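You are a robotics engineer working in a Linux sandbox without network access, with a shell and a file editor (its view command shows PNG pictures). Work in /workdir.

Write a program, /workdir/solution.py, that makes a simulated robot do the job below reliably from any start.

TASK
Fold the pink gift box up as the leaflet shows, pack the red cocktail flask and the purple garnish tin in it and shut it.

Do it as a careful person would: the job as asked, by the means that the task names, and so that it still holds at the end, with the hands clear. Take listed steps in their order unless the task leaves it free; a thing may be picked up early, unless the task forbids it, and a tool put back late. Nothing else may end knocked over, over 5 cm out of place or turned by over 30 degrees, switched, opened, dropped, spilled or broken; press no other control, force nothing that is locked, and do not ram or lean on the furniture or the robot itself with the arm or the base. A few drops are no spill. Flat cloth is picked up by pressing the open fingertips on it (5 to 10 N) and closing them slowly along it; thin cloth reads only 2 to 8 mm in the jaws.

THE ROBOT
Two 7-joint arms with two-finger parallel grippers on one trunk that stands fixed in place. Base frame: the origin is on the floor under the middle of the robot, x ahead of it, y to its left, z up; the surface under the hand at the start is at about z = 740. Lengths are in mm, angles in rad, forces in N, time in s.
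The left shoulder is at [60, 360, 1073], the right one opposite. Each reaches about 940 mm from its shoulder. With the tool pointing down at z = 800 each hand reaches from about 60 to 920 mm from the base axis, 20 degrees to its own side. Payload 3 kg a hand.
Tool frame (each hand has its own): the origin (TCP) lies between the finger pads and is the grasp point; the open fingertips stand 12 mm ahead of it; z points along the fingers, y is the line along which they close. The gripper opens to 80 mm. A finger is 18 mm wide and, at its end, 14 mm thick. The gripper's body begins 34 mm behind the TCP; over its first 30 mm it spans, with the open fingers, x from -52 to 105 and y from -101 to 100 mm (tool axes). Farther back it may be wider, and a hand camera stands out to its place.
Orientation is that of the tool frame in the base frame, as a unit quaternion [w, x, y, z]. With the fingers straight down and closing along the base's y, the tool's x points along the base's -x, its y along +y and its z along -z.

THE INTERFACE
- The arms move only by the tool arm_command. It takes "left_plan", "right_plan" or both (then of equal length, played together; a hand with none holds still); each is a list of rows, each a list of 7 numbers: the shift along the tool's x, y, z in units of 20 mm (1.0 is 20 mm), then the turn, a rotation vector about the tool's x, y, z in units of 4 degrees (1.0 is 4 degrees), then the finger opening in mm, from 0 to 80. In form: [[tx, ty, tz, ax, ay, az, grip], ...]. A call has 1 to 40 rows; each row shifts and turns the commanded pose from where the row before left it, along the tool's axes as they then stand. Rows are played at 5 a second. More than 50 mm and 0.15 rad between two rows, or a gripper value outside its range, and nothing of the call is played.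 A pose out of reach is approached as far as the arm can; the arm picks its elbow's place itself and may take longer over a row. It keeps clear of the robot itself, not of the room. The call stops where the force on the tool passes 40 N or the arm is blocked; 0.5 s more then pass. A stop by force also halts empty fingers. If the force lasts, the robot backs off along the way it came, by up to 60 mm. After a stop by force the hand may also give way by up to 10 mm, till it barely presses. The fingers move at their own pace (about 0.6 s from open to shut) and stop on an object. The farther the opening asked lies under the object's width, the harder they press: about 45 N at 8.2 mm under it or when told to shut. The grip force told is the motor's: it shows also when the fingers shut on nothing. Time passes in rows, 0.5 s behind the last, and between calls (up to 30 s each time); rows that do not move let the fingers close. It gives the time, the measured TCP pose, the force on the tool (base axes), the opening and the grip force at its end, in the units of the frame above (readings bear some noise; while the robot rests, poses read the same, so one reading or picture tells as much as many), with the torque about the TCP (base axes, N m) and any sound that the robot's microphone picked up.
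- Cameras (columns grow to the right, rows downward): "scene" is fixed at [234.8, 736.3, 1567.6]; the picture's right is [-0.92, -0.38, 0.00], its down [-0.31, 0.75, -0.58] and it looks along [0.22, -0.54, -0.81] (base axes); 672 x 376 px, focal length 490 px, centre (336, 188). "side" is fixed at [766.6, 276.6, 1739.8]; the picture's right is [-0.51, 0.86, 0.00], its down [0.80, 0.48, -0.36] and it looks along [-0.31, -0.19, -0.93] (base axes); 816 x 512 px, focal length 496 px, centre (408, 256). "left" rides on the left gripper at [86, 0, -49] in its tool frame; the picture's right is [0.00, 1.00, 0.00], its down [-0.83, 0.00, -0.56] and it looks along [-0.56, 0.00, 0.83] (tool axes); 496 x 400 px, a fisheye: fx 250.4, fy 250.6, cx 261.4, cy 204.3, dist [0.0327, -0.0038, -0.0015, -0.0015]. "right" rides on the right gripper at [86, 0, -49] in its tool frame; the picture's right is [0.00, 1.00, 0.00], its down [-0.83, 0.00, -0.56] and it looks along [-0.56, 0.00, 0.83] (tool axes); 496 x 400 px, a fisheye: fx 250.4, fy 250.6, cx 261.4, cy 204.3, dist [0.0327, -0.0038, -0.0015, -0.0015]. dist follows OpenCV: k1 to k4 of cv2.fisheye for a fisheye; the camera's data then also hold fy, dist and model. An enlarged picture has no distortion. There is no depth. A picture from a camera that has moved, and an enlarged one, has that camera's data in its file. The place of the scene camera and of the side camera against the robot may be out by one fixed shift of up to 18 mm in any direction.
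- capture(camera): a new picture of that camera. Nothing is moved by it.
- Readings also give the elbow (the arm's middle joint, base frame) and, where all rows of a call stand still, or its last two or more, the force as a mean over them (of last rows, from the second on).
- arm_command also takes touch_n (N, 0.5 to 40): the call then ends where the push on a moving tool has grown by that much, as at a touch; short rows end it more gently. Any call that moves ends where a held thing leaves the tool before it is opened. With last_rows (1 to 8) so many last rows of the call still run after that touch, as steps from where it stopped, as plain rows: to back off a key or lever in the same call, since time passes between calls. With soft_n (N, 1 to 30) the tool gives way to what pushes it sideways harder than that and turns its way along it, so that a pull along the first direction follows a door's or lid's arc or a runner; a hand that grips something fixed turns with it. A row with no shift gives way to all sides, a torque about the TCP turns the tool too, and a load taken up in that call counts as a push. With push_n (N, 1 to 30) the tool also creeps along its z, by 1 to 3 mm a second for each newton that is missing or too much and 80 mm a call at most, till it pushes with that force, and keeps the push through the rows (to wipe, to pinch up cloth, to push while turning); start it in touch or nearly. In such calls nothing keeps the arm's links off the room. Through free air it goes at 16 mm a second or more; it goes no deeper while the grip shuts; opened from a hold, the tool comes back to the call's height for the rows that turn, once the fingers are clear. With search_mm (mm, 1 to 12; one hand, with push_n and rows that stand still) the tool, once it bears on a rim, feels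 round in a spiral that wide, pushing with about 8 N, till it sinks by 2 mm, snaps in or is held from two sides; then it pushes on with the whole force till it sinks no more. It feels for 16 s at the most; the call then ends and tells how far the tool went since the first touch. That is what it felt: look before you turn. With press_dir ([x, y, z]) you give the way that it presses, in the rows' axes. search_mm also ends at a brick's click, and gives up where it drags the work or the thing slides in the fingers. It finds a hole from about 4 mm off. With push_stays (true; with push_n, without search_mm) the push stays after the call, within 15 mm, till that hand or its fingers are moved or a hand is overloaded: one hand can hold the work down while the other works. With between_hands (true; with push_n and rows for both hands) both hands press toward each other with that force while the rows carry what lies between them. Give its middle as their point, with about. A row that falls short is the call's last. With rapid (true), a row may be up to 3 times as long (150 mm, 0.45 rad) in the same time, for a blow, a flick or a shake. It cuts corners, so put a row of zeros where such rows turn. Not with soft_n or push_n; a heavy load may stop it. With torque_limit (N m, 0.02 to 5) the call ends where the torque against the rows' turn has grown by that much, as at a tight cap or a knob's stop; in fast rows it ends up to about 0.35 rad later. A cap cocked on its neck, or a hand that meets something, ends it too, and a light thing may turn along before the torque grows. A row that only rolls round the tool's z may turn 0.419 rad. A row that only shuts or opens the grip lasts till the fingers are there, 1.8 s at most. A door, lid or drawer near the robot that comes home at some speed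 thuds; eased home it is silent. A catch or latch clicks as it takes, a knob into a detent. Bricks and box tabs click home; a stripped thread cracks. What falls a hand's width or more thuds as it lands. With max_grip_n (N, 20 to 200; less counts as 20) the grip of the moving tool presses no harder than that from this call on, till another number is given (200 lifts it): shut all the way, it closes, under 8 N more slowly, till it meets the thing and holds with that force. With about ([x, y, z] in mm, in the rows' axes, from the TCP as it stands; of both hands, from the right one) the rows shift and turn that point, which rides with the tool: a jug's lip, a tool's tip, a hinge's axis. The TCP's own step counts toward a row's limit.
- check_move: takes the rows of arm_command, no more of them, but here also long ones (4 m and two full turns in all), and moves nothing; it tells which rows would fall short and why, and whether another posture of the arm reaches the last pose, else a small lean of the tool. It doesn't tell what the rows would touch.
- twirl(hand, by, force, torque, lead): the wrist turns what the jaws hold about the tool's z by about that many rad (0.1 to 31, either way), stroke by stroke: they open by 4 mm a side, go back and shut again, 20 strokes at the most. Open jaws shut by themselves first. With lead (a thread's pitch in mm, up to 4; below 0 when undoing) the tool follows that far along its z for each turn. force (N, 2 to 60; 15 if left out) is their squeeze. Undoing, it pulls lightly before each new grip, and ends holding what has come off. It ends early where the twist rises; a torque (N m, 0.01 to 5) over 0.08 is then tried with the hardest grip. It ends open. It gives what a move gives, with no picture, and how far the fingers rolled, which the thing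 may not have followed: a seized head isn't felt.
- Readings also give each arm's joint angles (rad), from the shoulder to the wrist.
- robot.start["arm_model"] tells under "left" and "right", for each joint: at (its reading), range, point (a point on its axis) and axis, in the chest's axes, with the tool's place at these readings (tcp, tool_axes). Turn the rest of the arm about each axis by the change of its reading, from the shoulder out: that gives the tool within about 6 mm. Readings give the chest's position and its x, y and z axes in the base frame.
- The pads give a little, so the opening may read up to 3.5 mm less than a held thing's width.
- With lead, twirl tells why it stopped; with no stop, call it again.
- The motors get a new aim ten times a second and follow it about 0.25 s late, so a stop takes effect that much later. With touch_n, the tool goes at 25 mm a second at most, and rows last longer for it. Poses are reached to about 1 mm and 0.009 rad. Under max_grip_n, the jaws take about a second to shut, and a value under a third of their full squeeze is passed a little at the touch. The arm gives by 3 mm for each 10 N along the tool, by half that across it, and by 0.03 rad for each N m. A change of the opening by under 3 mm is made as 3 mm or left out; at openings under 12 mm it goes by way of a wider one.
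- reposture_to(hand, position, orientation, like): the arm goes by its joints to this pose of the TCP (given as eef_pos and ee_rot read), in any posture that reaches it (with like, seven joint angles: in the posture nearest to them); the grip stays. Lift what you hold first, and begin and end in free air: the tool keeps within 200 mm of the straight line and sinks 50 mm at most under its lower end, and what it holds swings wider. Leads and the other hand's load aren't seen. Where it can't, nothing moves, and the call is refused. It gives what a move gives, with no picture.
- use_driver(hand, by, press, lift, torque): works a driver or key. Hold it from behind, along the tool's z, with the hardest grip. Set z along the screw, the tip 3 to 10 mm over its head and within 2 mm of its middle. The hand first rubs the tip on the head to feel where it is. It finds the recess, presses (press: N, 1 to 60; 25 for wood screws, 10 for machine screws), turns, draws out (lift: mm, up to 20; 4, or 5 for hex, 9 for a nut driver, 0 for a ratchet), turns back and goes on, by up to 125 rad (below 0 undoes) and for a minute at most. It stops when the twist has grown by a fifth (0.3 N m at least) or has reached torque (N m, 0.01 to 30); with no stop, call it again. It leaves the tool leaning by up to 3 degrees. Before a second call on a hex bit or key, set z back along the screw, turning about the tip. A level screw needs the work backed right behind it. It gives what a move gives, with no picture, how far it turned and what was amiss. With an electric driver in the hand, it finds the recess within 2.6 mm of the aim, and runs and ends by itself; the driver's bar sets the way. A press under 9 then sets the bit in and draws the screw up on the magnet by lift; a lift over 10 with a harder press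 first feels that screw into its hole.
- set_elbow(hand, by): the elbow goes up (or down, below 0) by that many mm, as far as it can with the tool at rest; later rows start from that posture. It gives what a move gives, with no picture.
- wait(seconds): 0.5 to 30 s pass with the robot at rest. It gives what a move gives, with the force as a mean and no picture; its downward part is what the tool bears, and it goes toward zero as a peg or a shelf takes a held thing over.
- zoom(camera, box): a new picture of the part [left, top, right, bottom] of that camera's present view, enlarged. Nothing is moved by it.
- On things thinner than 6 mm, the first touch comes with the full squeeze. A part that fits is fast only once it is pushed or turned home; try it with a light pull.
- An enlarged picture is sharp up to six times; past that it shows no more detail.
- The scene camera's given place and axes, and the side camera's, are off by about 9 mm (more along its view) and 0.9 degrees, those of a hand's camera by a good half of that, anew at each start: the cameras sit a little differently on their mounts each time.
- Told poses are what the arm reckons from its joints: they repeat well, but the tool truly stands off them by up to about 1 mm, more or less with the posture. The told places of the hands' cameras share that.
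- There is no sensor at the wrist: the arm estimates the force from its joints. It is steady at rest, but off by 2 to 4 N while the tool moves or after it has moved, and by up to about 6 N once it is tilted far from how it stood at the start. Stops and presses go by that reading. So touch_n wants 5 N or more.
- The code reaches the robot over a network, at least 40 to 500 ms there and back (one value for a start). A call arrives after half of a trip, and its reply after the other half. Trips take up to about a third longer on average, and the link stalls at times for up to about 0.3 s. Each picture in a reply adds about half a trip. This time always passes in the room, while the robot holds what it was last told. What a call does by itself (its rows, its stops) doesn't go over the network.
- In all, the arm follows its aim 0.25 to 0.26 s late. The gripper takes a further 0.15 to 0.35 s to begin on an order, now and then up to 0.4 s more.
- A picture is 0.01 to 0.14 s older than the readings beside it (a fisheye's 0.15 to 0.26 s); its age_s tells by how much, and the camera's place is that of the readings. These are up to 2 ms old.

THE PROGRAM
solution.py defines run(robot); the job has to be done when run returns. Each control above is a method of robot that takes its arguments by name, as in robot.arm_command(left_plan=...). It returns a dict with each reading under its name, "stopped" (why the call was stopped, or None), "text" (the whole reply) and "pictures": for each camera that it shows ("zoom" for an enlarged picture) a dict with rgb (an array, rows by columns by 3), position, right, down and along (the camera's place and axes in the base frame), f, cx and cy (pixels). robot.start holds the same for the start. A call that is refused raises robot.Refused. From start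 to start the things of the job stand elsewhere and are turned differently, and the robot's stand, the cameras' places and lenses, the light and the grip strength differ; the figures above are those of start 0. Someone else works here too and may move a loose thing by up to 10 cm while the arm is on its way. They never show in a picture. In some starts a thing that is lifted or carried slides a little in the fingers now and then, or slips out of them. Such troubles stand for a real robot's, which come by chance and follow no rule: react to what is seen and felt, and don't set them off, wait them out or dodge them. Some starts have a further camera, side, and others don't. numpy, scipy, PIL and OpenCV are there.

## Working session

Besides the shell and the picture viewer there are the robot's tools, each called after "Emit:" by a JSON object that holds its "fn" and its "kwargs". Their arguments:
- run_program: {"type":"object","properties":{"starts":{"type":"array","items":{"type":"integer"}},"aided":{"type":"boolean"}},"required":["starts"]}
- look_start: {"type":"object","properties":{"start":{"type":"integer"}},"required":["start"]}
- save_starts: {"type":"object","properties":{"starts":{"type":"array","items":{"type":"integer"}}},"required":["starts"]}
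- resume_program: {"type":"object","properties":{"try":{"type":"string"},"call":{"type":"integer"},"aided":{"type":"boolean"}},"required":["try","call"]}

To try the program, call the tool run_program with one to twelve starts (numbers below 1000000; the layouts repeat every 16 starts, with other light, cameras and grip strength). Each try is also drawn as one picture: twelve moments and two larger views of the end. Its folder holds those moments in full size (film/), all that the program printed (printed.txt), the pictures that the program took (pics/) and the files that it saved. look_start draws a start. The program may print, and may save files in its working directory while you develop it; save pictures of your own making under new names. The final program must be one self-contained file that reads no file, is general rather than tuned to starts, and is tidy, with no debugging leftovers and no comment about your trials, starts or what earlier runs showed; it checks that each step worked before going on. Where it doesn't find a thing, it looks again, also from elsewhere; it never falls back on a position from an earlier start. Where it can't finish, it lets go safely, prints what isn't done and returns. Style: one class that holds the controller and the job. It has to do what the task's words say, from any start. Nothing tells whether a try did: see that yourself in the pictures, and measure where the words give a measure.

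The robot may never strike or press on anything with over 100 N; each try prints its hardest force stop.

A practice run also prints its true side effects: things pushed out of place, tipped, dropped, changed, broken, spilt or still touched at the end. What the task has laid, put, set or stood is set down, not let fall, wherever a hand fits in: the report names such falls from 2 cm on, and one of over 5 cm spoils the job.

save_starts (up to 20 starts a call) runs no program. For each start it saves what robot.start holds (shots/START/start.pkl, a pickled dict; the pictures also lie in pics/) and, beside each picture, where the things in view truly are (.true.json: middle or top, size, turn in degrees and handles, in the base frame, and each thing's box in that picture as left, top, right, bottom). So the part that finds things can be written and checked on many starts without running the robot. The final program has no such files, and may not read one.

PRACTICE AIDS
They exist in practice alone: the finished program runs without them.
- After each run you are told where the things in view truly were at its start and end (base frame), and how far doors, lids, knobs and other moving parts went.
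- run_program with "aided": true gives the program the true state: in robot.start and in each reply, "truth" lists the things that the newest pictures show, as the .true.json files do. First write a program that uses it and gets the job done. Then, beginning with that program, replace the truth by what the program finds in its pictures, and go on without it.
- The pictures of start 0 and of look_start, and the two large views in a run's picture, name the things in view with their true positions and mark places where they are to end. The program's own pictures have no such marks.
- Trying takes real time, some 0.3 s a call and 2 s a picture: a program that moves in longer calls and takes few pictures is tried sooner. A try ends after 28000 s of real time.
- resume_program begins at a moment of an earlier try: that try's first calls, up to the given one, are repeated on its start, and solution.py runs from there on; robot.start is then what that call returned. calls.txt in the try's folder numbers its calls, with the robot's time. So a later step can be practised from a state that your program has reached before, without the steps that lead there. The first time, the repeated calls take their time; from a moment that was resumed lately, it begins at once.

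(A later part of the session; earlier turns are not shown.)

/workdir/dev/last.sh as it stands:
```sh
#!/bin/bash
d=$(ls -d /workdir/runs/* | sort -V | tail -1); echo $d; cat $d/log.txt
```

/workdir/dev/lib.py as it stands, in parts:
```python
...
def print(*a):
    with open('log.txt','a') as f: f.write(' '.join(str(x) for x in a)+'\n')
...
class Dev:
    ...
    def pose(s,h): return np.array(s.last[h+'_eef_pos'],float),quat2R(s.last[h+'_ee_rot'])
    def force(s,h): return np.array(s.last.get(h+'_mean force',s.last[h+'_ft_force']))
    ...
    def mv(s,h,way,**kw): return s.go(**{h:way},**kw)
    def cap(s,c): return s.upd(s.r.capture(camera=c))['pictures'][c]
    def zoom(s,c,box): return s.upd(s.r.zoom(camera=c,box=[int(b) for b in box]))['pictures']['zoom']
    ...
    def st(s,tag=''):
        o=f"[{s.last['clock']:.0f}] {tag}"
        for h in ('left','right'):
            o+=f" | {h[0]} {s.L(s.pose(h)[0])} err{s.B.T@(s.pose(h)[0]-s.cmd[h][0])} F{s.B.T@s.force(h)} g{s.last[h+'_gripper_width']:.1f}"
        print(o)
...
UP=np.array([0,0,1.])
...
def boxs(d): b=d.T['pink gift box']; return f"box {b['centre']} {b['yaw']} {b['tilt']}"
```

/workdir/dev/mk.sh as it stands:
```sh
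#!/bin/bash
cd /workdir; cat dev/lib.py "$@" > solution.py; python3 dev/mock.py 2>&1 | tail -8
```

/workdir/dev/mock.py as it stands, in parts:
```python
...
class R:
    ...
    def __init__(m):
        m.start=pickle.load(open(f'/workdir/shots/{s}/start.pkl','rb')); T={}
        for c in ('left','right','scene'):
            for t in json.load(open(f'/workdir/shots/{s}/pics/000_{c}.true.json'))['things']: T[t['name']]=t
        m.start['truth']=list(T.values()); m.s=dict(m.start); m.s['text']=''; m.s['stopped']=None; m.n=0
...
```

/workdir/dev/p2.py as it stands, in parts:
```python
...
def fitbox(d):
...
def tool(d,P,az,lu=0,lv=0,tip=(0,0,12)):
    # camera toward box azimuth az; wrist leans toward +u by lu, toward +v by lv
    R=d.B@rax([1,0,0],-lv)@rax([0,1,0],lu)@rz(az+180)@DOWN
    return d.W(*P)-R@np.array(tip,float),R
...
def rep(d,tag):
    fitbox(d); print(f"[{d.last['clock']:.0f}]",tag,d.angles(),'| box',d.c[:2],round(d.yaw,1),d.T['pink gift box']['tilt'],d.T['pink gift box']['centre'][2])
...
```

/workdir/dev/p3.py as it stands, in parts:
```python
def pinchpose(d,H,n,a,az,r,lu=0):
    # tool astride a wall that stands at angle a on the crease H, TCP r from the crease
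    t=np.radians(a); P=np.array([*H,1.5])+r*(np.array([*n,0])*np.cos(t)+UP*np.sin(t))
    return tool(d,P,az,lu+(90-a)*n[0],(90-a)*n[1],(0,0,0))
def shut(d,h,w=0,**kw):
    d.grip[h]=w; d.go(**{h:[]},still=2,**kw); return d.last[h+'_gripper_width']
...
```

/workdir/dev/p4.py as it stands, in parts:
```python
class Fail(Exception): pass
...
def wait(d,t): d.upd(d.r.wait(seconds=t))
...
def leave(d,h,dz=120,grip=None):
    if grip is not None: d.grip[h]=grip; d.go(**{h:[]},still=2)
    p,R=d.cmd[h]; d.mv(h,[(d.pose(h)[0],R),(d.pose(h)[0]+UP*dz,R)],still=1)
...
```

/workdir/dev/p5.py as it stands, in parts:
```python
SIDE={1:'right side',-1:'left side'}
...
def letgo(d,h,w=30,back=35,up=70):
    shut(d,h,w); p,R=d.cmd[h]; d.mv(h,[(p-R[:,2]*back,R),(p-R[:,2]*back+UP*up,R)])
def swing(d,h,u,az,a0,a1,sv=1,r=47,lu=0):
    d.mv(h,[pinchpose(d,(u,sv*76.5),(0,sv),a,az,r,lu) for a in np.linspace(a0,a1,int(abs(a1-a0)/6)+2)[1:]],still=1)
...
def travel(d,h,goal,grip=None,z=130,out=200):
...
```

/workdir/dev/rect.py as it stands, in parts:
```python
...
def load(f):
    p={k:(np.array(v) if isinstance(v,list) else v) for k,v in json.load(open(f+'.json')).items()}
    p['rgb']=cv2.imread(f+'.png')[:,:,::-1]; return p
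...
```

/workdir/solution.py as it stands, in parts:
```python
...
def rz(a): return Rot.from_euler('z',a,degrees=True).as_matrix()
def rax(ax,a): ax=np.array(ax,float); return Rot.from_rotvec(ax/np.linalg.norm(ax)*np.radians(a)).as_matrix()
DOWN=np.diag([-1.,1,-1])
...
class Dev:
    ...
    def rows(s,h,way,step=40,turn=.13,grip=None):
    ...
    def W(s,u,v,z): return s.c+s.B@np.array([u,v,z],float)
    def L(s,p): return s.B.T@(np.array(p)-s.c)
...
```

```bash
cd /workdir && dev/last.sh
```

```text
/workdir/runs/027_start10
[125] start bw=0 fw=0 iw=-0 lbe=-1 lfe=-1 ls=80 l=-0 rbe=0 rfe=0 rlw=0 rs=90 wt=-0 | box [551.8 192. ] 90.4 0 741.0
[132]  | l [115.7  98.9  34.4] err[-0.5 -0.6  0.4] F[ 0.4 -1.1 -1.2] g0.0 | r [-41.   76.   53.9] err[ 0.1 -0.5  0. ] F[-2.6  3.2 15.8] g2.2
0 ear 11.3 sides 79.7 90.6 [-0.1  1.1  0.5] [-0.8 -0.6  1.3] box [553.0, 191.0, 741.0] 180.0 0
10 ear 18.6 sides 79.7 90.5 [0.2 3.  1.3] [-0.1 -0.6  1.5] box [553.0, 191.0, 741.0] 180.0 0
20 ear 26.5 sides 79.7 90.5 [0.6 2.4 1.5] [ 0.3 -0.2  1.1] box [553.0, 191.0, 741.0] 180.0 0
35 ear 40.3 sides 79.7 90.3 [1.2 1.5 1.9] [ 0.4 -0.5  0.7] box [554.0, 191.0, 741.0] 180.0 0
50 ear 52.9 sides 79.7 90.2 [0.1 1.7 2. ] [ 0.  -0.3  0.4] box [554.0, 191.0, 741.0] 180.0 0
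65 ear 66.8 sides 79.7 90.1 [-0.3  1.9  1.3] [-0.3  0.   0.6] box [554.0, 191.0, 741.0] 180.0 0
80 ear 80.7 sides 79.7 90.0 [0.5 2.  0.3] [-0.4 -0.8  0.6] box [554.0, 191.0, 741.0] 180.0 0
90 ear 92.3 sides 79.7 89.9 [3.4 1.  0.1] [ 0.2 -0.1  0.4] box [554.0, 191.0, 741.0] 180.0 0
100 ear 107.9 sides 79.7 90.0 [3.  1.7 1. ] [0.1 0.2 0.7] box [554.0, 191.0, 741.0] 180.0 0
110 ear 120.7 sides 79.7 90.1 [2.  1.3 2.9] [ 0.1 -0.2  0.8] box [554.0, 191.0, 741.0] 180.0 0
[147] right front ear bw=0 fw=0 iw=-0 lbe=-1 lfe=-1 ls=80 l=-0 rbe=0 rfe=62 rlw=0 rs=90 wt=-0 | box [553.9 190.7] 89.7 0 741.0
[150]  | l [ 116.4 -106.7   33.7] err[ 0.2 -0.5 -0.3] F[ 0.5 -1.1 -0.1] g0.0 | r [-41.   76.9  53.6] err[-0.1 -1.  -0.3] F[-1.3  2.1 14.3] g2.2
0 ear 5.6 sides 88.9 89.7 [-1.  -0.2  0.3] [ 0.3 -0.2 -0.3] box [554.0, 191.0, 741.0] 180.0 0
10 ear 6.9 sides 93.3 89.7 [-1.9  0.3  0.9] [-0.4 -0.4 -0.1] box [554.0, 191.0, 741.0] 180.0 0
20 ear 9.1 sides 98.2 89.6 [-1.9 -0.5  0.1] [ 0.1 -0.7  0.2] box [554.0, 191.0, 741.0] 180.0 0
35 ear 11.0 sides 105.6 90.1 [ 1.9 -2.7  0.9] [ 1.1 -1.7  0.3] box [553.0, 192.0, 742.0] -180.0 0
50 ear 11.4 sides 115.6 91.8 [ 7.5 -9.   1.1] [ 4.8 -3.9  1.3] box [551.0, 192.0, 744.0] -179.0 1
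65 ear 12.4 sides 126.6 95.6 [ 13.  -14.2   1.7] [ 7.8 -6.1  2.5] box [548.0, 190.0, 746.0] -179.0 2
80 ear 12.7 sides 127.8 95.9 [ 18.  -18.4   4. ] [10.7 -8.3  3. ] box [545.0, 189.0, 744.0] -179.0 2
[162] left front ear bw=0 fw=-0 iw=1 lbe=-1 lfe=1 ls=80 l=-0 rbe=-0 rfe=62 rlw=1 rs=92 wt=1 | box [550.1 191.3] 90.0 0 741.0
```

```bash
cd /workdir
cat >> dev/p5.py <<'E'
def grab(d,h,u,az,sv=1,r=47,lu=0,w=34,a=None):
    fitbox(d); a=a or d.T[SIDE[sv]]['now']; t=max(a,56.); H=(u,sv*76.5); n=(0,sv)
    p=pinchpose(d,H,n,(2*a+t)/3,az,r,lu)[0]; R=pinchpose(d,H,n,t,az,r,lu)[1]
    travel(d,h,(p-R[:,2]*35,R),w); d.mv(h,[(p,R)],still=1); zero=d.force(h)
    shut(d,h); print('grab',a,d.last[h+'_gripper_width'],d.last[h+'_finger_force'],d.B.T@(d.force(h)-zero),boxs(d))
    return t,zero
def clamp(d,h,u,az,lu=0,r=42):
    t,zero=grab(d,h,u,az,r=r,lu=lu); swing(d,h,u,az,t,90,r=r,lu=lu); swing(d,h,u,az,90,90,r=r-4,lu=lu); rep(d,f'clamped {d.B.T@(d.force(h)-zero)}')
def unclamp(d,h):
    p,R=d.pose(h); d.mv(h,[(p,d.cmd[h][1])]); letgo(d,h,40,35,50)
def push_ear(d,h,su,sv,top=140,dwell=7,z=13,r=40):
    name=f"{'right' if sv>0 else 'left'} {'front' if su>0 else 'back'} ear"
    fitbox(d); a=np.radians(d.T[SIDE[sv]]['now']+.01); H=np.array([78.2*su,sv*(76.5+z/np.tan(a)),z])
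    def at(a,gap=0):
        t=np.radians(a); e=np.array([su*np.cos(t),-sv*np.sin(t),0]); n=np.array([su*np.sin(t),sv*np.cos(t),0]); left=max(0,90-a)*(sv<0)
        az=(0 if su>0 else 180)-su*left; lv=sv*left/90*6; m=tool(d,H,az)[1].T@d.B@n
        return tool(d,H+e*r+n*(1.4+gap+8.8*abs(m[0])+(19 if sv>0 else 15)*abs(m[1])),az,0,lv)
    travel(d,h,at(0,14),0)
    d.mv(h,[at(a) for a in np.linspace(0,top,15)],turn=.145,still=1); rep(d,f'{name} pushed'); wait(d,dwell)
    d.mv(h,[at(a) for a in np.linspace(top,90,5)]+[at(90,14)]); p,R=d.cmd[h]; d.mv(h,[(p+UP*70,R)]); print('   rest',d.T[name]['now'])
E
cat > dev/e15.py <<'E'
def run(robot):
    d=Dev(robot); d.grip['right']=0; d.cap('left'); rep(d,'start')
    try:
        push_ear(d,'left',1,-1); push_ear(d,'left',1,1)
        unclamp(d,'right'); d.mv('right',[tool(d,(-200,60,140),180)]); d.cap('left'); rep(d,'free')
        clamp(d,'left',40,0)
        push_ear(d,'right',-1,-1); push_ear(d,'right',-1,1)
        unclamp(d,'left'); d.mv('left',[tool(d,(220,30,140),0)]); d.cap('left'); rep(d,'free')
        clamp(d,'right',-50,180,-20); d.cap('left'); rep(d,'end')
    except Fail as e: print('FAIL',e)
E
dev/mk.sh dev/p2.py dev/p3.py dev/p4.py dev/p5.py dev/e15.py
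```

```text
           ~~~~~~~~~~~~~~~~~~~~~~~~~~~~~~~~~~~~~~~~~~~~~^^^
  File "/workdir/solution.py", line 316, in run
    push_ear(d,'right',-1,-1); push_ear(d,'right',-1,1)
    ~~~~~~~~^^^^^^^^^^^^^^^^^
  File "/workdir/solution.py", line 309, in push_ear
    d.mv(h,[at(a) for a in np.linspace(top,90,5)]+[at(90,14)]); p,R=d.cmd[h]; d.mv(h,[(p+UP*70,R)]); print('   rest',d.T[name]['now'])
                                                                                                                     ~~~^^^^^^
KeyError: 'left back ear'
```

Emit:
{"fn": "resume_program", "kwargs": {"try": "025_start10", "call": 52, "aided": true}}

```text
start 10: the program ran to its end; ended at 126 s after 3 calls; force stops 0; side effects: gift box right side is still touched; picture: runs/028_start10/film.png
truly, at the start (base frame, mm): pink gift box middle [651.0, 149.0, 741.0], turned -165.0 degrees; red cocktail flask middle [637.0, -246.0, 749.0], turned -106.0 degrees; pink gift box inside top [651.0, 147.0, 743.0], turned -165.0 degrees; purple garnish tin middle [806.0, -267.0, 748.0], turned 112.0 degrees; pink gift box right front ear middle [524.0, 226.0, 741.0], turned to -0.0 degrees (shut 90.0, open 0.0); pink gift box wall top middle [615.0, 282.0, 741.0], turned to -0.0 degrees (shut 90.0, open 0.0); pink gift box front wall middle [623.0, 253.0, 741.0], turned to -0.0 degrees (shut 90.0, open 0.0); pink gift box inner wall middle [607.0, 311.0, 741.0], turned to -0.0 degrees (shut 90.0, open 0.0); pink gift box right side middle [551.0, 122.0, 741.0], turned to -0.0 degrees (shut 90.0, open 0.0); pink gift box left front ear middle [723.0, 279.0, 741.0], turned to -0.0 degrees (shut 90.0, open 0.0); pink gift box right lid wing middle [617.0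, -82.0, 741.0], turned to 0.0 degrees (shut 90.0, open 0.0); pink gift box lid flap middle [731.0, -150.0, 741.0], turned to 0.0 degrees (shut 90.0, open 0.0); pink gift box left side middle [751.0, 176.0, 741.0], turned to -0.0 degrees (shut 90.0, open 0.0); pink gift box right back ear middle [579.0, 18.0, 741.0], turned to 0.0 degrees (shut 90.0, open 0.0); pink gift box lid middle [706.0, -55.0, 741.0], turned to 0.0 degrees (shut 90.0, open 0.0); pink gift box back wall middle [679.0, 44.0, 741.0], turned to -0.0 degrees (shut 90.0, open 0.0)
truly, at the end (base frame, mm): pink gift box middle [552.0, 192.0, 741.0], turned -180.0 degrees; red cocktail flask middle [637.0, -246.0, 749.0], turned -106.0 degrees; pink gift box inside top [552.0, 190.0, 743.0], turned -180.0 degrees; purple garnish tin middle [806.0, -267.0, 748.0], turned 112.0 degrees; pink gift box right side middle [475.0, 191.0, 768.0], turned to 90.5 degrees (shut 90.0, open 0.0); pink gift box right back ear middle [476.0, 84.0, 768.0], turned to 0.0 degrees (shut 90.0, open 0.0); pink gift box left side middle [633.0, 193.0, 768.0], turned to 79.8 degrees (shut 90.0, open 0.0); pink gift box back wall middle [553.0, 84.0, 742.0], turned to 0.2 degrees (shut 90.0, open 0.0); pink gift box left front ear middle [633.0, 300.0, 768.0], turned to -1.4 degrees (shut 90.0, open 0.0); pink gift box right front ear middle [475.0, 299.0, 768.0], turned to 0.0 degrees (shut 90.0, open 0.0); pink gift box left back ear middle [635.0, 85.0, 767.0], turned to -1.4 degrees (shut 90.0, open 0.0); pink gift box front wall middle [551.0, 300.0, 742.0], turned to 0.1 degrees (shut 90.0, open 0.0); pink gift box right lid wing middle [461.0, -23.0, 742.0], turned to 0.1 degrees (shut 90.0, open 0.0); pink gift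 box wall top middle [551.0, 330.0, 742.0], turned to -0.0 degrees (shut 90.0, open 0.0); pink gift box lid middle [554.0, -19.0, 742.0], turned to -0.2 degrees (shut 90.0, open 0.0); pink gift box inner wall middle [550.0, 360.0, 742.0], turned to -0.0 degrees (shut 90.0, open 0.0)
truly, parts that move: pink gift box right front ear turns from 90 (shut) to 0 (open) degrees: -0 at the start, -0 to -0 on the way, 0 at the end; pink gift box wall top turns from 90 (shut) to 0 (open) degrees: -0 at the start, -0 to -0 on the way, -0 at the end; pink gift box front wall turns from 90 (shut) to 0 (open) degrees: -0 at the start, -0 to 0.1 on the way, 0.1 at the end; pink gift box inner wall turns from 90 (shut) to 0 (open) degrees: -0 at the start, -0 to -0 on the way, -0 at the end; pink gift box right side turns from 90 (shut) to 0 (open) degrees: -0 at the start, -0 to 90.5 on the way, 90.5 at the end; pink gift box left front ear turns from 90 (shut) to 0 (open) degrees: -0 at the start, -1.4 to -0 on the way, -1.4 at the end; pink gift box right lid wing turns from 90 (shut) to 0 (open) degrees: 0 at the start, 0 to 0.1 on the way, 0.1 at the end; pink gift box lid flap turns from 90 (shut) to 0 (open) degrees: 0 at the start, 0 to 0 on the way, 0 at the end
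```

```bash
cd /workdir && dev/last.sh; tail -1 runs/028*/calls.txt
```

```text
/workdir/runs/028_start10
[125] start bw=0 fw=0 iw=-0 lbe=-1 lfe=-1 ls=80 l=-0 rbe=0 rfe=0 rlw=0 rs=90 wt=-0 | box [551.8 192. ] 90.4 0 741.0
FAIL no way ['row 27, 28, 29, 30, 31, 32, 33, 34, 35 (row 27: the arm would meet the other arm; short by 0.0 mm and 0.087 rad; another posture of the arm reaches the last pose)']
55 125.6 s check_move
```

```bash
cd /workdir && cat >> dev/p5.py <<'E'
def psi(h,R):
    a=np.degrees(np.arctan2(R[1,0]-R[0,1]*-1*0+R[0,1],R[0,0]-R[1,1])); lo=-55 if h=='left' else 55
    return (a-lo)%360+lo
def bad_rows(d,h,way):
    for step,turn in ((40,.14),(100,.3),(200,.6)):
        cmd,gr=dict(d.cmd),dict(d.grip); rows=d.rows(h,way,step,turn); d.cmd,d.grip=cmd,gr
        if len(rows)<=40: break
    r=d.r.check_move(**{h+'_plan':rows}); return [v for k,v in r.items() if 'short' in k]
def travel(d,h,goal,grip=None,z=130,out=200):
    p,R=d.cmd[h]; top=740+z; up=(np.array([*p[:2],max(p[2],top)]),R); g=d.grip[h] if grip is None else grip
    over=(np.array([*goal[0][:2],max(goal[0][2],top)]),goal[1]); s=1 if h=='left' else -1
    def side(q):
        l=d.L(q[0]); return (d.W(s*max(s*l[0],out),l[1],l[2]),q[1])
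    def link(a,b):
        pa,pb=psi(h,a[1]),psi(h,b[1])
        return [((a[0]+b[0])/2,rz((pa+pb)/2+180)@DOWN)] if abs(pa-pb)>100 else []
    why=[]
    for way in ([up]+link(up,over)+[(*over,g),goal],[up,(*side(up),g)]+link(side(up),side(over))+[side(over),over,goal]):
        bad=bad_rows(d,h,way); why+=bad
        if not bad: return d.mv(h,way,turn=.14,still=1)
    raise Fail(f'no way {why}')
E
python3 - <<'E'
import re
s=open('/workdir/dev/p5.py').read()
s=s.replace("R[1,0]-R[0,1]*-1*0+R[0,1]","R[1,0]+R[0,1]")
open('/workdir/dev/p5.py','w').write(s)
s=open('/workdir/dev/mock.py').read()
s=s.replace("for c in ('left','right','scene'):\n            for t in json.load(open(f'/workdir/shots/{s}/pics/000_{c}.true.json'))['things']: T[t['name']]=t","for k in (0,3,7,10,s):\n          for c in ('left','right','scene','side'):\n            for t in json.load(open(f'/workdir/shots/{k}/pics/000_{c}.true.json'))['things']: T[t['name']]=t")
open('/workdir/dev/mock.py','w').write(s)
E
dev/mk.sh dev/p2.py dev/p3.py dev/p4.py dev/p5.py dev/e15.py; python3 -c "
exec(open('solution.py').read())
import builtins
for a in (0,45,90,180,270): builtins.print(a,psi('left',rz(a+180)@DOWN),psi('right',rax([1,0,0],30)@rz(a+180)@DOWN))"
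```

```text
mock ok 404 3304
0 -7.105427357601002e-15 360.0
45 45.0 405.0
90 90.0 89.99999999999999
180 180.0 180.0
270 270.0 270.0
```

Emit:
{"fn": "resume_program", "kwargs": {"try": "025_start10", "call": 52, "aided": true}}

```text
start 10: the program ran to its end; ended at 185 s after 27 calls; force stops 1, the hardest at 40 N; side effects: gift box right side is still touched; gift box left back ear is still touched; picture: runs/029_start10/film.png
truly, at the start (base frame, mm): pink gift box middle [651.0, 149.0, 741.0], turned -165.0 degrees; red cocktail flask middle [637.0, -246.0, 749.0], turned -106.0 degrees; pink gift box inside top [651.0, 147.0, 743.0], turned -165.0 degrees; purple garnish tin middle [806.0, -267.0, 748.0], turned 112.0 degrees; pink gift box right front ear middle [524.0, 226.0, 741.0], turned to -0.0 degrees (shut 90.0, open 0.0); pink gift box wall top middle [615.0, 282.0, 741.0], turned to -0.0 degrees (shut 90.0, open 0.0); pink gift box front wall middle [623.0, 253.0, 741.0], turned to -0.0 degrees (shut 90.0, open 0.0); pink gift box inner wall middle [607.0, 311.0, 741.0], turned to -0.0 degrees (shut 90.0, open 0.0); pink gift box right side middle [551.0, 122.0, 741.0], turned to -0.0 degrees (shut 90.0, open 0.0); pink gift box left front ear middle [723.0, 279.0, 741.0], turned to -0.0 degrees (shut 90.0, open 0.0); pink gift box right lid wing middle [617.0, -82.0, 741.0], turned to 0.0 degrees (shut 90.0, open 0.0); pink gift box lid flap middle [731.0, -150.0, 741.0], turned to 0.0 degrees (shut 90.0, open 0.0); pink gift box left side middle [751.0, 176.0, 741.0], turned to -0.0 degrees (shut 90.0, open 0.0); pink gift box right back ear middle [579.0, 18.0, 741.0], turned to 0.0 degrees (shut 90.0,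 open 0.0); pink gift box lid middle [706.0, -55.0, 741.0], turned to 0.0 degrees (shut 90.0, open 0.0); pink gift box back wall middle [679.0, 44.0, 741.0], turned to -0.0 degrees (shut 90.0, open 0.0)
truly, at the end (base frame, mm): pink gift box middle [542.0, 191.0, 742.0], turned 175.0 degrees; red cocktail flask middle [637.0, -246.0, 749.0], turned -106.0 degrees; pink gift box inside top [542.0, 189.0, 743.0], turned 175.0 degrees; purple garnish tin middle [806.0, -267.0, 748.0], turned 112.0 degrees; pink gift box left back ear middle [632.0, 76.0, 756.0], turned to 0.4 degrees (shut 90.0, open 0.0); pink gift box right side middle [467.0, 197.0, 768.0], turned to 91.9 degrees (shut 90.0, open 0.0); pink gift box right front ear middle [502.0, 274.0, 767.0], turned to 88.4 degrees (shut 90.0, open 0.0); pink gift box left lid wing middle [617.0, -30.0, 742.0], turned to 0.1 degrees (shut 90.0, open 0.0); pink gift box front wall middle [551.0, 299.0, 742.0], turned to 0.2 degrees (shut 90.0, open 0.0); pink gift box left side middle [641.0, 183.0, 756.0], turned to 32.8 degrees (shut 90.0, open 0.0); pink gift box back wall middle [533.0, 83.0, 742.0], turned to 0.0 degrees (shut 90.0, open 0.0); pink gift box wall top middle [553.0, 329.0, 742.0], turned to -0.0 degrees (shut 90.0, open 0.0); pink gift box right back ear middle [458.0, 90.0, 768.0], turned to 0.0 degrees (shut 90.0, open 0.0); pink gift box inner wall middle [556.0, 358.0, 742.0], turned to -0.0 degrees (shut 90.0, open 0.0); pink gift box lid middle [525.0, -19.0, 742.0], turned to -0.0 degrees (shut 90.0, open 0.0); pink gift box left front ear middle [632.0, 271.0, 780.0], turned to 73.5 degrees (shut 90.0, open 0.0)
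truly, parts that move: pink gift box right front ear turns from 90 (shut) to 0 (open) degrees: -0 at the start, -0 to 149.6 on the way, 88.4 at the end; pink gift box wall top turns from 90 (shut) to 0 (open) degrees: -0 at the start, -0 to -0 on the way, -0 at the end; pink gift box front wall turns from 90 (shut) to 0 (open) degrees: -0 at the start, -0 to 0.2 on the way, 0.2 at the end; pink gift box inner wall turns from 90 (shut) to 0 (open) degrees: -0 at the start, -0 to -0 on the way, -0 at the end; pink gift box right side turns from 90 (shut) to 0 (open) degrees: -0 at the start, -0 to 92 on the way, 91.9 at the end; pink gift box left front ear turns from 90 (shut) to 0 (open) degrees: -0 at the start, -1.4 to 138.4 on the way, 73.5 at the end; pink gift box right lid wing turns from 90 (shut) to 0 (open) degrees: 0 at the start, 0 to 0.1 on the way, 0.1 at the end; pink gift box lid flap turns from 90 (shut) to 0 (open) degrees: 0 at the start, 0 to 0 on the way, 0 at the end
```

```bash
cd /workdir && dev/last.sh; tail -1 runs/029*/calls.txt
```

```text
/workdir/runs/029_start10
[125] start bw=0 fw=0 iw=-0 lbe=-1 lfe=-1 ls=80 l=-0 rbe=0 rfe=0 rlw=0 rs=90 wt=-0 | box [551.8 192. ] 90.4 0 741.0
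[138] left front ear pushed bw=0 fw=0 iw=-0 lbe=-1 lfe=138 ls=74 l=-0 rbe=0 rfe=0 rlw=0 rs=90 wt=-0 | box [553.4 190.7] 89.8 0 741.0
   rest 79.5
[154] right front ear pushed bw=0 fw=0 iw=-0 lbe=-1 lfe=123 ls=68 l=-0 rbe=0 rfe=149 rlw=0 rs=90 wt=-0 | box [553.9 190.6] 89.6 0 741.0
   rest 88.5
[171] free bw=0 fw=0 iw=-0 lbe=-1 lfe=74 ls=70 l=-0 lf=0 rbe=0 rfe=88 rlw=0 rs=75 wt=-0 | box [554.4 190.9] 89.9 0 741.0
grab 74.7 2.6 34.6 [ 0.1 -0.1  0. ] box [555.0, 191.0, 742.0] 180.0 0
[179] clamped [ 2.3  1.4 11.4] bw=0 fw=0 iw=-0 lbe=-1 lfe=74 ls=70 l=-0 lf=0 rbe=0 rfe=88 rlw=0 rs=90 wt=-0 | box [553.9 190.4] 90.0 0 741.0
  STOP stopped in row 5 (right hand): the force on the tool passed its limit at 40 N (the readings are from after the stop); the commanded pose is now the measured one
FAIL stopped in row 5 (right hand): the force on the tool passed its limit at 40 N (the readings are from after the stop); the commanded pose is now the measured one
79 184.8 s arm_command
```

```bash
cd /workdir && cat >> dev/p5.py <<'E'
def push_ear(d,h,su,sv,top=142,dwell=7,r=40):
    name=f"{'right' if sv>0 else 'left'} {'front' if su>0 else 'back'} ear"; z=23 if sv>0 else 15
    fitbox(d); s=np.radians(d.T[SIDE[sv]]['now']+.01); H=np.array([78.2*su,sv*(76.5+z/np.tan(s)),z])
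    def at(a,gap=0):
        t=np.radians(a); e=np.array([su*np.cos(t),-sv*np.sin(t),0]); n=np.array([su*np.sin(t),sv*np.cos(t),0]); left=(90-a)*(sv<0)
        az=(0 if su>0 else 180)-su*left; lv=sv*max(0,left)/90*6; m=tool(d,H,az)[1].T@d.B@n
        return tool(d,H+e*r+n*(1.4+gap+8.8*abs(m[0])+19*abs(m[1])),az,0,lv)
    travel(d,h,at(0,10+(54-z)*max(0,np.cos(s))),0)
    d.mv(h,[at(a) for a in np.linspace(0,top,19)],turn=.145,still=1); rep(d,f'{name} pushed'); wait(d,dwell)
    d.mv(h,[at(a) for a in np.linspace(top,90,5)]+[at(90,20)]); p,R=d.cmd[h]; d.mv(h,[(p+UP*70,R)]); print('   rest',d.T[name]['now'])
E
cat > dev/e15.py <<'E'
def run(robot):
    d=Dev(robot); d.grip['right']=0; d.cap('left'); rep(d,'start')
    try:
        unclamp(d,'right'); d.mv('right',[tool(d,(-200,60,140),180)]); d.cap('right'); rep(d,'free')
        clamp(d,'left',50,0,20)
        push_ear(d,'right',-1,-1); push_ear(d,'right',-1,1)
        unclamp(d,'left'); d.mv('left',[tool(d,(220,30,140),0)]); d.cap('left'); rep(d,'free')
        clamp(d,'right',-50,180,-20)
        push_ear(d,'left',1,-1); push_ear(d,'left',1,1); d.cap('left'); rep(d,'end')
    except Fail as e: print('FAIL',e)
E
dev/mk.sh dev/p2.py dev/p3.py dev/p4.py dev/p5.py dev/e15.py
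```

```text
mock ok 494 4090
```

Emit:
{"fn": "resume_program", "kwargs": {"try": "025_start10", "call": 52, "aided": true}}

```text
start 10: the program ran to its end; ended at 231 s after 48 calls; force stops 0; side effects: gift box right side is still touched; picture: runs/030_start10/film.png
truly, at the start (base frame, mm): pink gift box middle [651.0, 149.0, 741.0], turned -165.0 degrees; red cocktail flask middle [637.0, -246.0, 749.0], turned -106.0 degrees; pink gift box inside top [651.0, 147.0, 743.0], turned -165.0 degrees; purple garnish tin middle [806.0, -267.0, 748.0], turned 112.0 degrees; pink gift box right front ear middle [524.0, 226.0, 741.0], turned to -0.0 degrees (shut 90.0, open 0.0); pink gift box wall top middle [615.0, 282.0, 741.0], turned to -0.0 degrees (shut 90.0, open 0.0); pink gift box front wall middle [623.0, 253.0, 741.0], turned to -0.0 degrees (shut 90.0, open 0.0); pink gift box inner wall middle [607.0, 311.0, 741.0], turned to -0.0 degrees (shut 90.0, open 0.0); pink gift box right side middle [551.0, 122.0, 741.0], turned to -0.0 degrees (shut 90.0, open 0.0); pink gift box left front ear middle [723.0, 279.0, 741.0], turned to -0.0 degrees (shut 90.0, open 0.0); pink gift box right lid wing middle [617.0, -82.0, 741.0], turned to 0.0 degrees (shut 90.0, open 0.0); pink gift box lid flap middle [731.0, -150.0, 741.0], turned to 0.0 degrees (shut 90.0, open 0.0); pink gift box left side middle [751.0, 176.0, 741.0], turned to -0.0 degrees (shut 90.0, open 0.0); pink gift box right back ear middle [579.0, 18.0, 741.0], turned to 0.0 degrees (shut 90.0, open 0.0); pink gift box lid middle [706.0, -55.0, 741.0], turned to 0.0 degrees (shut 90.0, open 0.0); pink gift box back wall middle [679.0, 44.0, 741.0], turned to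 -0.0 degrees (shut 90.0, open 0.0)
truly, at the end (base frame, mm): pink gift box middle [555.0, 192.0, 741.0], turned -180.0 degrees; red cocktail flask middle [637.0, -246.0, 749.0], turned -106.0 degrees; pink gift box inside top [555.0, 190.0, 743.0], turned -180.0 degrees; purple garnish tin middle [806.0, -267.0, 748.0], turned 112.0 degrees; pink gift box right back ear middle [509.0, 112.0, 768.0], turned to 86.6 degrees (shut 90.0, open 0.0); pink gift box right side middle [479.0, 192.0, 768.0], turned to 89.9 degrees (shut 90.0, open 0.0); pink gift box right front ear middle [508.0, 272.0, 768.0], turned to 85.8 degrees (shut 90.0, open 0.0); pink gift box back wall middle [556.0, 84.0, 742.0], turned to 0.1 degrees (shut 90.0, open 0.0); pink gift box front wall middle [555.0, 300.0, 742.0], turned to 0.1 degrees (shut 90.0, open 0.0); pink gift box wall top middle [555.0, 330.0, 742.0], turned to -0.0 degrees (shut 90.0, open 0.0); pink gift box left front ear middle [609.0, 274.0, 774.0], turned to 82.9 degrees (shut 90.0, open 0.0); pink gift box inner wall middle [555.0, 360.0, 742.0], turned to -0.0 degrees (shut 90.0, open 0.0); pink gift box left back ear middle [610.0, 108.0, 773.0], turned to 78.5 degrees (shut 90.0, open 0.0); pink gift box right lid wing middle [464.0, -23.0, 742.0], turned to 0.1 degrees (shut 90.0, open 0.0); pink gift box left side middle [638.0, 192.0, 768.0], turned to 77.8 degrees (shut 90.0, open 0.0); pink gift box lid middle [556.0, -19.0, 742.0], turned to -0.1 degrees (shut 90.0, open 0.0)
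truly, parts that move: pink gift box right front ear turns from 90 (shut) to 0 (open) degrees: -0 at the start, -0 to 144.7 on the way, 85.8 at the end; pink gift box wall top turns from 90 (shut) to 0 (open) degrees: -0 at the start, -0 to -0 on the way, -0 at the end; pink gift box front wall turns from 90 (shut) to 0 (open) degrees: -0 at the start, -0 to 0.1 on the way, 0.1 at the end; pink gift box inner wall turns from 90 (shut) to 0 (open) degrees: -0 at the start, -0 to -0 on the way, -0 at the end; pink gift box right side turns from 90 (shut) to 0 (open) degrees: -0 at the start, -0 to 90.5 on the way, 89.9 at the end; pink gift box left front ear turns from 90 (shut) to 0 (open) degrees: -0 at the start, -1.4 to 140.9 on the way, 82.9 at the end; pink gift box right lid wing turns from 90 (shut) to 0 (open) degrees: 0 at the start, 0 to 0.1 on the way, 0.1 at the end; pink gift box lid flap turns from 90 (shut) to 0 (open) degrees: 0 at the start, 0 to 0 on the way, 0 at the end
```

```bash
cd /workdir && dev/last.sh; tail -1 runs/030*/calls.txt
```

```text
/workdir/runs/030_start10
[125] start bw=0 fw=0 iw=-0 lbe=-1 lfe=-1 ls=80 l=-0 rbe=0 rfe=0 rlw=0 rs=90 wt=-0 | box [551.8 192. ] 90.4 0 741.0
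[131] free bw=-0 fw=0 iw=-0 lbe=-1 lfe=-1 llw=0 ls=80 l=0 lf=0 rbe=0 rfe=0 rlw=0 rs=74 wt=-0 | box [552.6 191.6] 90.3 0 742.0
grab 74.5 2.6 34.9 [0.1 0.  0.2] box [553.0, 192.0, 742.0] -180.0 0
[141] clamped [ 0.6  3.2 10.7] bw=0 fw=0 iw=-0 lbe=-1 lfe=-1 llw=0 ls=80 l=-0 lf=0 rbe=0 rfe=0 rlw=0 rs=90 wt=-0 | box [552.8 191.6] 90.4 0 741.0
[150] left back ear pushed bw=0 fw=0 iw=-0 lbe=142 lfe=-1 llw=0 ls=86 l=-0 lf=0 rbe=0 rfe=0 rlw=0 rs=90 wt=-0 | box [553.3 191.6] 90.4 0 741.0
   rest 78.5
[168] right back ear pushed bw=0 fw=0 iw=-0 lbe=78 lfe=-1 llw=0 ls=80 l=-0 lf=0 rbe=148 rfe=0 rlw=0 rs=90 wt=-0 | box [553.7 192. ] 90.7 0 742.0
   rest 86.7
[184] free bw=0 fw=0 iw=-0 lbe=78 lfe=-1 llw=0 ls=80 l=-0 lf=0 rbe=87 rfe=0 rlw=0 rs=75 wt=-0 | box [553.7 191.6] 90.4 0 741.0
grab 74.7 2.6 34.9 [ 0.2 -1.2  0.4] box [552.0, 192.0, 741.0] -180.0 0
[191] clamped [-0.7 -0.4  7.7] bw=0 fw=0 iw=-0 lbe=78 lfe=-1 llw=0 ls=80 l=-0 lf=0 rbe=87 rfe=0 rlw=0 rs=90 wt=-0 | box [554.5 192.5] 90.3 0 741.0
[200] left front ear pushed bw=0 fw=0 iw=-0 lbe=78 lfe=141 llw=0 ls=82 l=-0 lf=0 rbe=87 rfe=0 rlw=0 rs=90 wt=-0 | box [555.5 191.6] 89.7 0 741.0
   rest 83.0
[220] right front ear pushed bw=0 fw=0 iw=-0 lbe=78 lfe=83 llw=0 ls=78 l=-0 lf=0 rbe=87 rfe=145 rlw=0 rs=90 wt=-0 | box [555.6 191.7] 90.2 0 741.0
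   rest 85.8
[230] end bw=0 fw=0 iw=-0 lbe=78 lfe=83 llw=0 ls=78 l=-0 lf=0 rbe=87 rfe=86 rlw=0 rs=90 wt=-0 | box [555.4 192. ] 90.2 0 741.0
100 230.4 s capture
```

```bash
cd /workdir
cat > dev/p6.py <<'E'
def fr(d): return ' '.join(f"{k}={d.T[n]['now']:.0f}" for k,n in (('fw','front wall'),('wt','wall top'),('iw','inner wall'),('ls','left side'),('rs','right side'),('lfe','left front ear'),('rfe','right front ear')))+' '+boxs(d)
def fpose(d,u,z,lean,y,v=0):
    # fingers close along u; the point y (toward +u) of the fingertips' plane at (u,v,z)
    R=tool(d,(0,0,0),90,lean)[1]; return tool(d,(u,v,z),90,lean,0,(0,y*np.sign(R[:,1]@d.B[:,0]),12))
def lift_strip(d,h='left',g='right',pitch=14):
    fitbox(d); p0,R0=d.cmd[g]; p,R=d.pose(g)[0]+UP*0,R0; A=d.W(-79,0,0)
    def pit(a): Q=rax(d.B[:,1],-a); return A+Q@(p-A),Q@R
    travel(d,h,fpose(d,225,20,42,40),80)
    d.mv(g,[pit(a) for a in np.linspace(0,pitch,5)],still=1); print('pitched',fr(d),d.T['inner wall']['centre'],d.B.T@d.force(g))
    d.mv(h,[fpose(d,160,20,42,40)],step=15,still=1)
    d.mv(g,[pit(a) for a in np.linspace(pitch,0,5)]+[(p0,R0)],still=1); print('down',fr(d),d.B.T@d.force(g))
    way=[fpose(d,81.5+r*np.cos(np.radians(a)),1.5+r*np.sin(np.radians(a)),l,40) for a,r,l in ((25,80,42),(37,78,40),(50,76,34),(62,74,26),(75,72,16),(88,72,8),(94,72,6))]
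    d.mv(h,way,still=1); print('up',fr(d),d.B.T@d.force(h)); wait(d,5)
    d.mv(h,[fpose(d,100,76,6,40),fpose(d,150,85,10,40),fpose(d,190,130,20,40)]); print('rest',fr(d))
def roll(d,h='left',rho=33):
    fitbox(d)
    def at(f,lean,w=None,gap=0):
        t,l=np.radians([f,lean]); H=np.array([81.5-6.8*np.sin(t/2),54.5+6.8*np.cos(t/2)]); n=np.array([np.cos(t),np.sin(t)]); e=np.array([-np.sin(t),np.cos(t)]); k=np.array([np.cos(l),-np.sin(l)])
        P=H+e*rho+n*(1.4+7.15*abs(n@k))+7.15*k
        w=w or (np.array([83+gap,55])-P)@k
        return (*fpose(d,*P,lean,-w/2),float(w))
    w=55; travel(d,h,fpose(d,178,60,20,-w/2-14.3),w)
    d.mv(h,[fpose(d,u,z,20,-w/2-14.3) for u,z in ((150,66),(120,80),(95,90))]+[at(0,20,w)],step=12,still=1); print(0,fr(d))
    for f,lean,ww,gap in ((30,20,w,0),(60,20,w,0),(80,20,w,0),(100,20,w,0),(115,18,None,4),(130,14,None,1),(145,9,None,0),(160,4,None,0),(172,0,None,0)):
        q=at(f,lean,ww,gap); d.mv(h,[q],step=6,still=3); print(f,round(q[2]),fr(d),d.B.T@d.force(h),d.last[h+'_gripper_width'],d.last[h+'_finger_force'])
    d.mv(h,[(*fpose(d,78.1,18,0,0),0)],step=6,still=3); print('shut',fr(d),d.B.T@d.force(h),d.last[h+'_gripper_width'],d.last[h+'_finger_force'])
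    shut(d,h,40); print('open',fr(d))
E
cat > dev/e16.py <<'E'
def run(robot):
    d=Dev(robot); d.grip['right']=0; d.cap('left'); rep(d,'start'); d.cmd['right']=(d.cmd['right'][0]-UP*3,d.cmd['right'][1])
    d.mv('right',[]) if 0 else 0
    d.cmd['right']=d.pose('right')
    try:
        lift_strip(d); roll(d); leave(d,'left',100); d.cap('left'); rep(d,'end')
    except Fail as e: print('FAIL',e)
E
sed -i "s/p,R=d.pose(g)\[0\]+UP\*0,R0/p,R=p0+UP*4,R0/" dev/p6.py
dev/mk.sh dev/p2.py dev/p3.py dev/p4.py dev/p5.py dev/p6.py dev/e16.py
```

```text
mock ok 20 38
```

Emit:
{"fn": "resume_program", "kwargs": {"try": "030_start10", "call": 100, "aided": true}}

```text
start 10: the program ran to its end; ended at 270 s after 20 calls; force stops 0; side effects: gift box front is still touched; gift box inner is still touched; gift box right side is still touched; picture: runs/031_start10/film.png
truly, at the start (base frame, mm): pink gift box middle [651.0, 149.0, 741.0], turned -165.0 degrees; red cocktail flask middle [637.0, -246.0, 749.0], turned -106.0 degrees; pink gift box inside top [651.0, 147.0, 743.0], turned -165.0 degrees; purple garnish tin middle [806.0, -267.0, 748.0], turned 112.0 degrees; pink gift box right front ear middle [524.0, 226.0, 741.0], turned to -0.0 degrees (shut 90.0, open 0.0); pink gift box wall top middle [615.0, 282.0, 741.0], turned to -0.0 degrees (shut 90.0, open 0.0); pink gift box front wall middle [623.0, 253.0, 741.0], turned to -0.0 degrees (shut 90.0, open 0.0); pink gift box inner wall middle [607.0, 311.0, 741.0], turned to -0.0 degrees (shut 90.0, open 0.0); pink gift box right side middle [551.0, 122.0, 741.0], turned to -0.0 degrees (shut 90.0, open 0.0); pink gift box left front ear middle [723.0, 279.0, 741.0], turned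 to -0.0 degrees (shut 90.0, open 0.0); pink gift box right lid wing middle [617.0, -82.0, 741.0], turned to 0.0 degrees (shut 90.0, open 0.0); pink gift box lid flap middle [731.0, -150.0, 741.0], turned to 0.0 degrees (shut 90.0, open 0.0); pink gift box left side middle [751.0, 176.0, 741.0], turned to -0.0 degrees (shut 90.0, open 0.0); pink gift box right back ear middle [579.0, 18.0, 741.0], turned to 0.0 degrees (shut 90.0, open 0.0); pink gift box lid middle [706.0, -55.0, 741.0], turned to 0.0 degrees (shut 90.0, open 0.0); pink gift box back wall middle [679.0, 44.0, 741.0], turned to -0.0 degrees (shut 90.0, open 0.0)
truly, at the end (base frame, mm): pink gift box middle [556.0, 189.0, 742.0], turned 179.0 degrees; red cocktail flask middle [637.0, -246.0, 749.0], turned -106.0 degrees; pink gift box inside top [556.0, 187.0, 743.0], turned 179.0 degrees; purple garnish tin middle [806.0, -267.0, 748.0], turned 112.0 degrees; pink gift box wall top middle [557.0, 268.0, 794.0], turned to 95.5 degrees (shut 90.0, open 0.0); pink gift box front wall middle [557.0, 271.0, 768.0], turned to 88.9 degrees (shut 90.0, open 0.0); pink gift box inner wall middle [557.0, 255.0, 769.0], turned to 64.8 degrees (shut 90.0, open 0.0); pink gift box right back ear middle [508.0, 109.0, 768.0], turned to 86.3 degrees (shut 90.0, open 0.0); pink gift box right front ear middle [510.0, 268.0, 768.0], turned to 89.6 degrees (shut 90.0, open 0.0); pink gift box left front ear middle [604.0, 267.0, 768.0], turned to 89.6 degrees (shut 90.0, open 0.0); pink gift box right side middle [480.0, 190.0, 768.0], turned to 89.9 degrees (shut 90.0, open 0.0); pink gift box back wall middle [555.0, 81.0, 741.0], turned to 0.0 degrees (shut 90.0, open 0.0); pink gift box left side middle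 [633.0, 188.0, 768.0], turned to 90.1 degrees (shut 90.0, open 0.0); pink gift box left back ear middle [603.0, 104.0, 768.0], turned to 78.5 degrees (shut 90.0, open 0.0); pink gift box right lid wing middle [462.0, -25.0, 742.0], turned to 0.1 degrees (shut 90.0, open 0.0); pink gift box lid middle [554.0, -22.0, 742.0], turned to -0.0 degrees (shut 90.0, open 0.0)
truly, parts that move: pink gift box right front ear turns from 90 (shut) to 0 (open) degrees: -0 at the start, -0 to 144.7 on the way, 89.6 at the end; pink gift box wall top turns from 90 (shut) to 0 (open) degrees: -0 at the start, -0.4 to 97.8 on the way, 95.5 at the end; pink gift box front wall turns from 90 (shut) to 0 (open) degrees: -0 at the start, -2.1 to 91.1 on the way, 88.9 at the end; pink gift box inner wall turns from 90 (shut) to 0 (open) degrees: -0 at the start, -0.3 to 64.8 on the way, 64.8 at the end; pink gift box right side turns from 90 (shut) to 0 (open) degrees: -0 at the start, -0 to 91.3 on the way, 89.9 at the end; pink gift box left front ear turns from 90 (shut) to 0 (open) degrees: -0 at the start, -1.4 to 140.9 on the way, 89.6 at the end; pink gift box right lid wing turns from 90 (shut) to 0 (open) degrees: 0 at the start, 0 to 0.1 on the way, 0.1 at the end; pink gift box lid flap turns from 90 (shut) to 0 (open) degrees: 0 at the start, 0 to 0 on the way, 0 at the end
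```

```bash
cd /workdir && dev/last.sh; tail -1 runs/031*/calls.txt
```

```text
/workdir/runs/031_start10
[230] start bw=0 fw=0 iw=-0 lbe=78 lfe=83 ls=78 l=-0 rbe=87 rfe=86 rlw=0 rs=90 wt=-0 | box [555.4 192. ] 90.2 0 741.0
pitched fw=0 wt=-0 iw=-0 ls=78 rs=90 lfe=83 rfe=86 box [555.0, 187.0, 761.0] -180.0 14 [554.0, 350.0, 801.0] [1.8 0.4 1.6]
down fw=14 wt=6 iw=5 ls=78 rs=91 lfe=83 rfe=86 box [555.0, 191.0, 743.0] 180.0 1 [-1.2  2.7  8.7]
up fw=90 wt=7 iw=4 ls=77 rs=90 lfe=91 rfe=90 box [556.0, 191.0, 742.0] 180.0 0 [ 4.  -0.6 -1.3]
rest fw=50 wt=1 iw=1 ls=77 rs=90 lfe=83 rfe=87 box [556.0, 191.0, 741.0] 180.0 0
0 fw=88 wt=3 iw=2 ls=77 rs=90 lfe=89 rfe=90 box [556.0, 191.0, 741.0] 180.0 0
30 55 fw=91 wt=14 iw=12 ls=77 rs=90 lfe=92 rfe=90 box [556.0, 190.0, 742.0] 180.0 0 [ 4.  -0.8 -0.7] 54.1 0.1
60 55 fw=91 wt=35 iw=19 ls=78 rs=90 lfe=98 rfe=107 box [557.0, 190.0, 741.0] 179.0 0 [ 6.  -0.9  0.6] 54.1 0.0
80 55 fw=91 wt=52 iw=19 ls=81 rs=90 lfe=101 rfe=104 box [556.0, 190.0, 741.0] 180.0 0 [ 4.  -0.2  3.7] 54.4 0.2
100 55 fw=91 wt=71 iw=19 ls=86 rs=90 lfe=104 rfe=103 box [556.0, 190.0, 741.0] 180.0 0 [ 3.  -0.3  4.7] 54.4 0.1
115 33 fw=90 wt=87 iw=17 ls=90 rs=90 lfe=98 rfe=91 box [556.0, 190.0, 741.0] 180.0 0 [ 3.9 -1.4  5.2] 33.0 2.1
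130 27 fw=90 wt=97 iw=22 ls=90 rs=90 lfe=93 rfe=92 box [556.0, 190.0, 741.0] 179.0 0 [ 9.4  1.4 11.2] 28.2 2.8
145 22 fw=90 wt=98 iw=44 ls=90 rs=90 lfe=92 rfe=91 box [556.0, 189.0, 741.0] 179.0 0 [6.2 0.5 9.1] 23.0 4.5
  STOP stopped in row 4 (left hand): the held thing left the tool; the commanded pose is now the measured one
FAIL stopped in row 4 (left hand): the held thing left the tool; the commanded pose is now the measured one
120 269.8 s arm_command
```

```bash
cd /workdir && cat > dev/e17.py <<'E'
def run(robot):
    d=Dev(robot); d.grip['right']=0; d.cap('left'); rep(d,'start'); h='left'
    try:
        d.st()
        for u,w in ((75,12),(78.1,0)):
            try: d.mv(h,[(*fpose(d,u,19,0,0),w)],step=6,still=3)
            except Fail: pass
            print('shut',fr(d),d.B.T@d.force(h),d.last[h+'_gripper_width'],d.last[h+'_finger_force'])
        d.zoom('left',[160,150,360,350])
        shut(d,h,40); print('open',fr(d)); leave(d,'left',100); d.cap('left'); rep(d,'end')
        unclamp(d,'right'); d.mv('right',[tool(d,(-200,60,140),180)]); d.mv('left',[tool(d,(30,0,120),180)]) if 0 else 0
        d.mv('right',[tool(d,(-60,20,140),180)]) if 0 else 0
        d.mv('left',[tool(d,(250,30,140),90)]); d.mv('right',[tool(d,(-30,0,130),180)]); d.cap('right'); wait(d,5); rep(d,'free')
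    except Fail as e: print('FAIL',e)
E
dev/mk.sh dev/p2.py dev/p3.py dev/p4.py dev/p5.py dev/p6.py dev/e17.py
```

```text
mock ok 11 26
```

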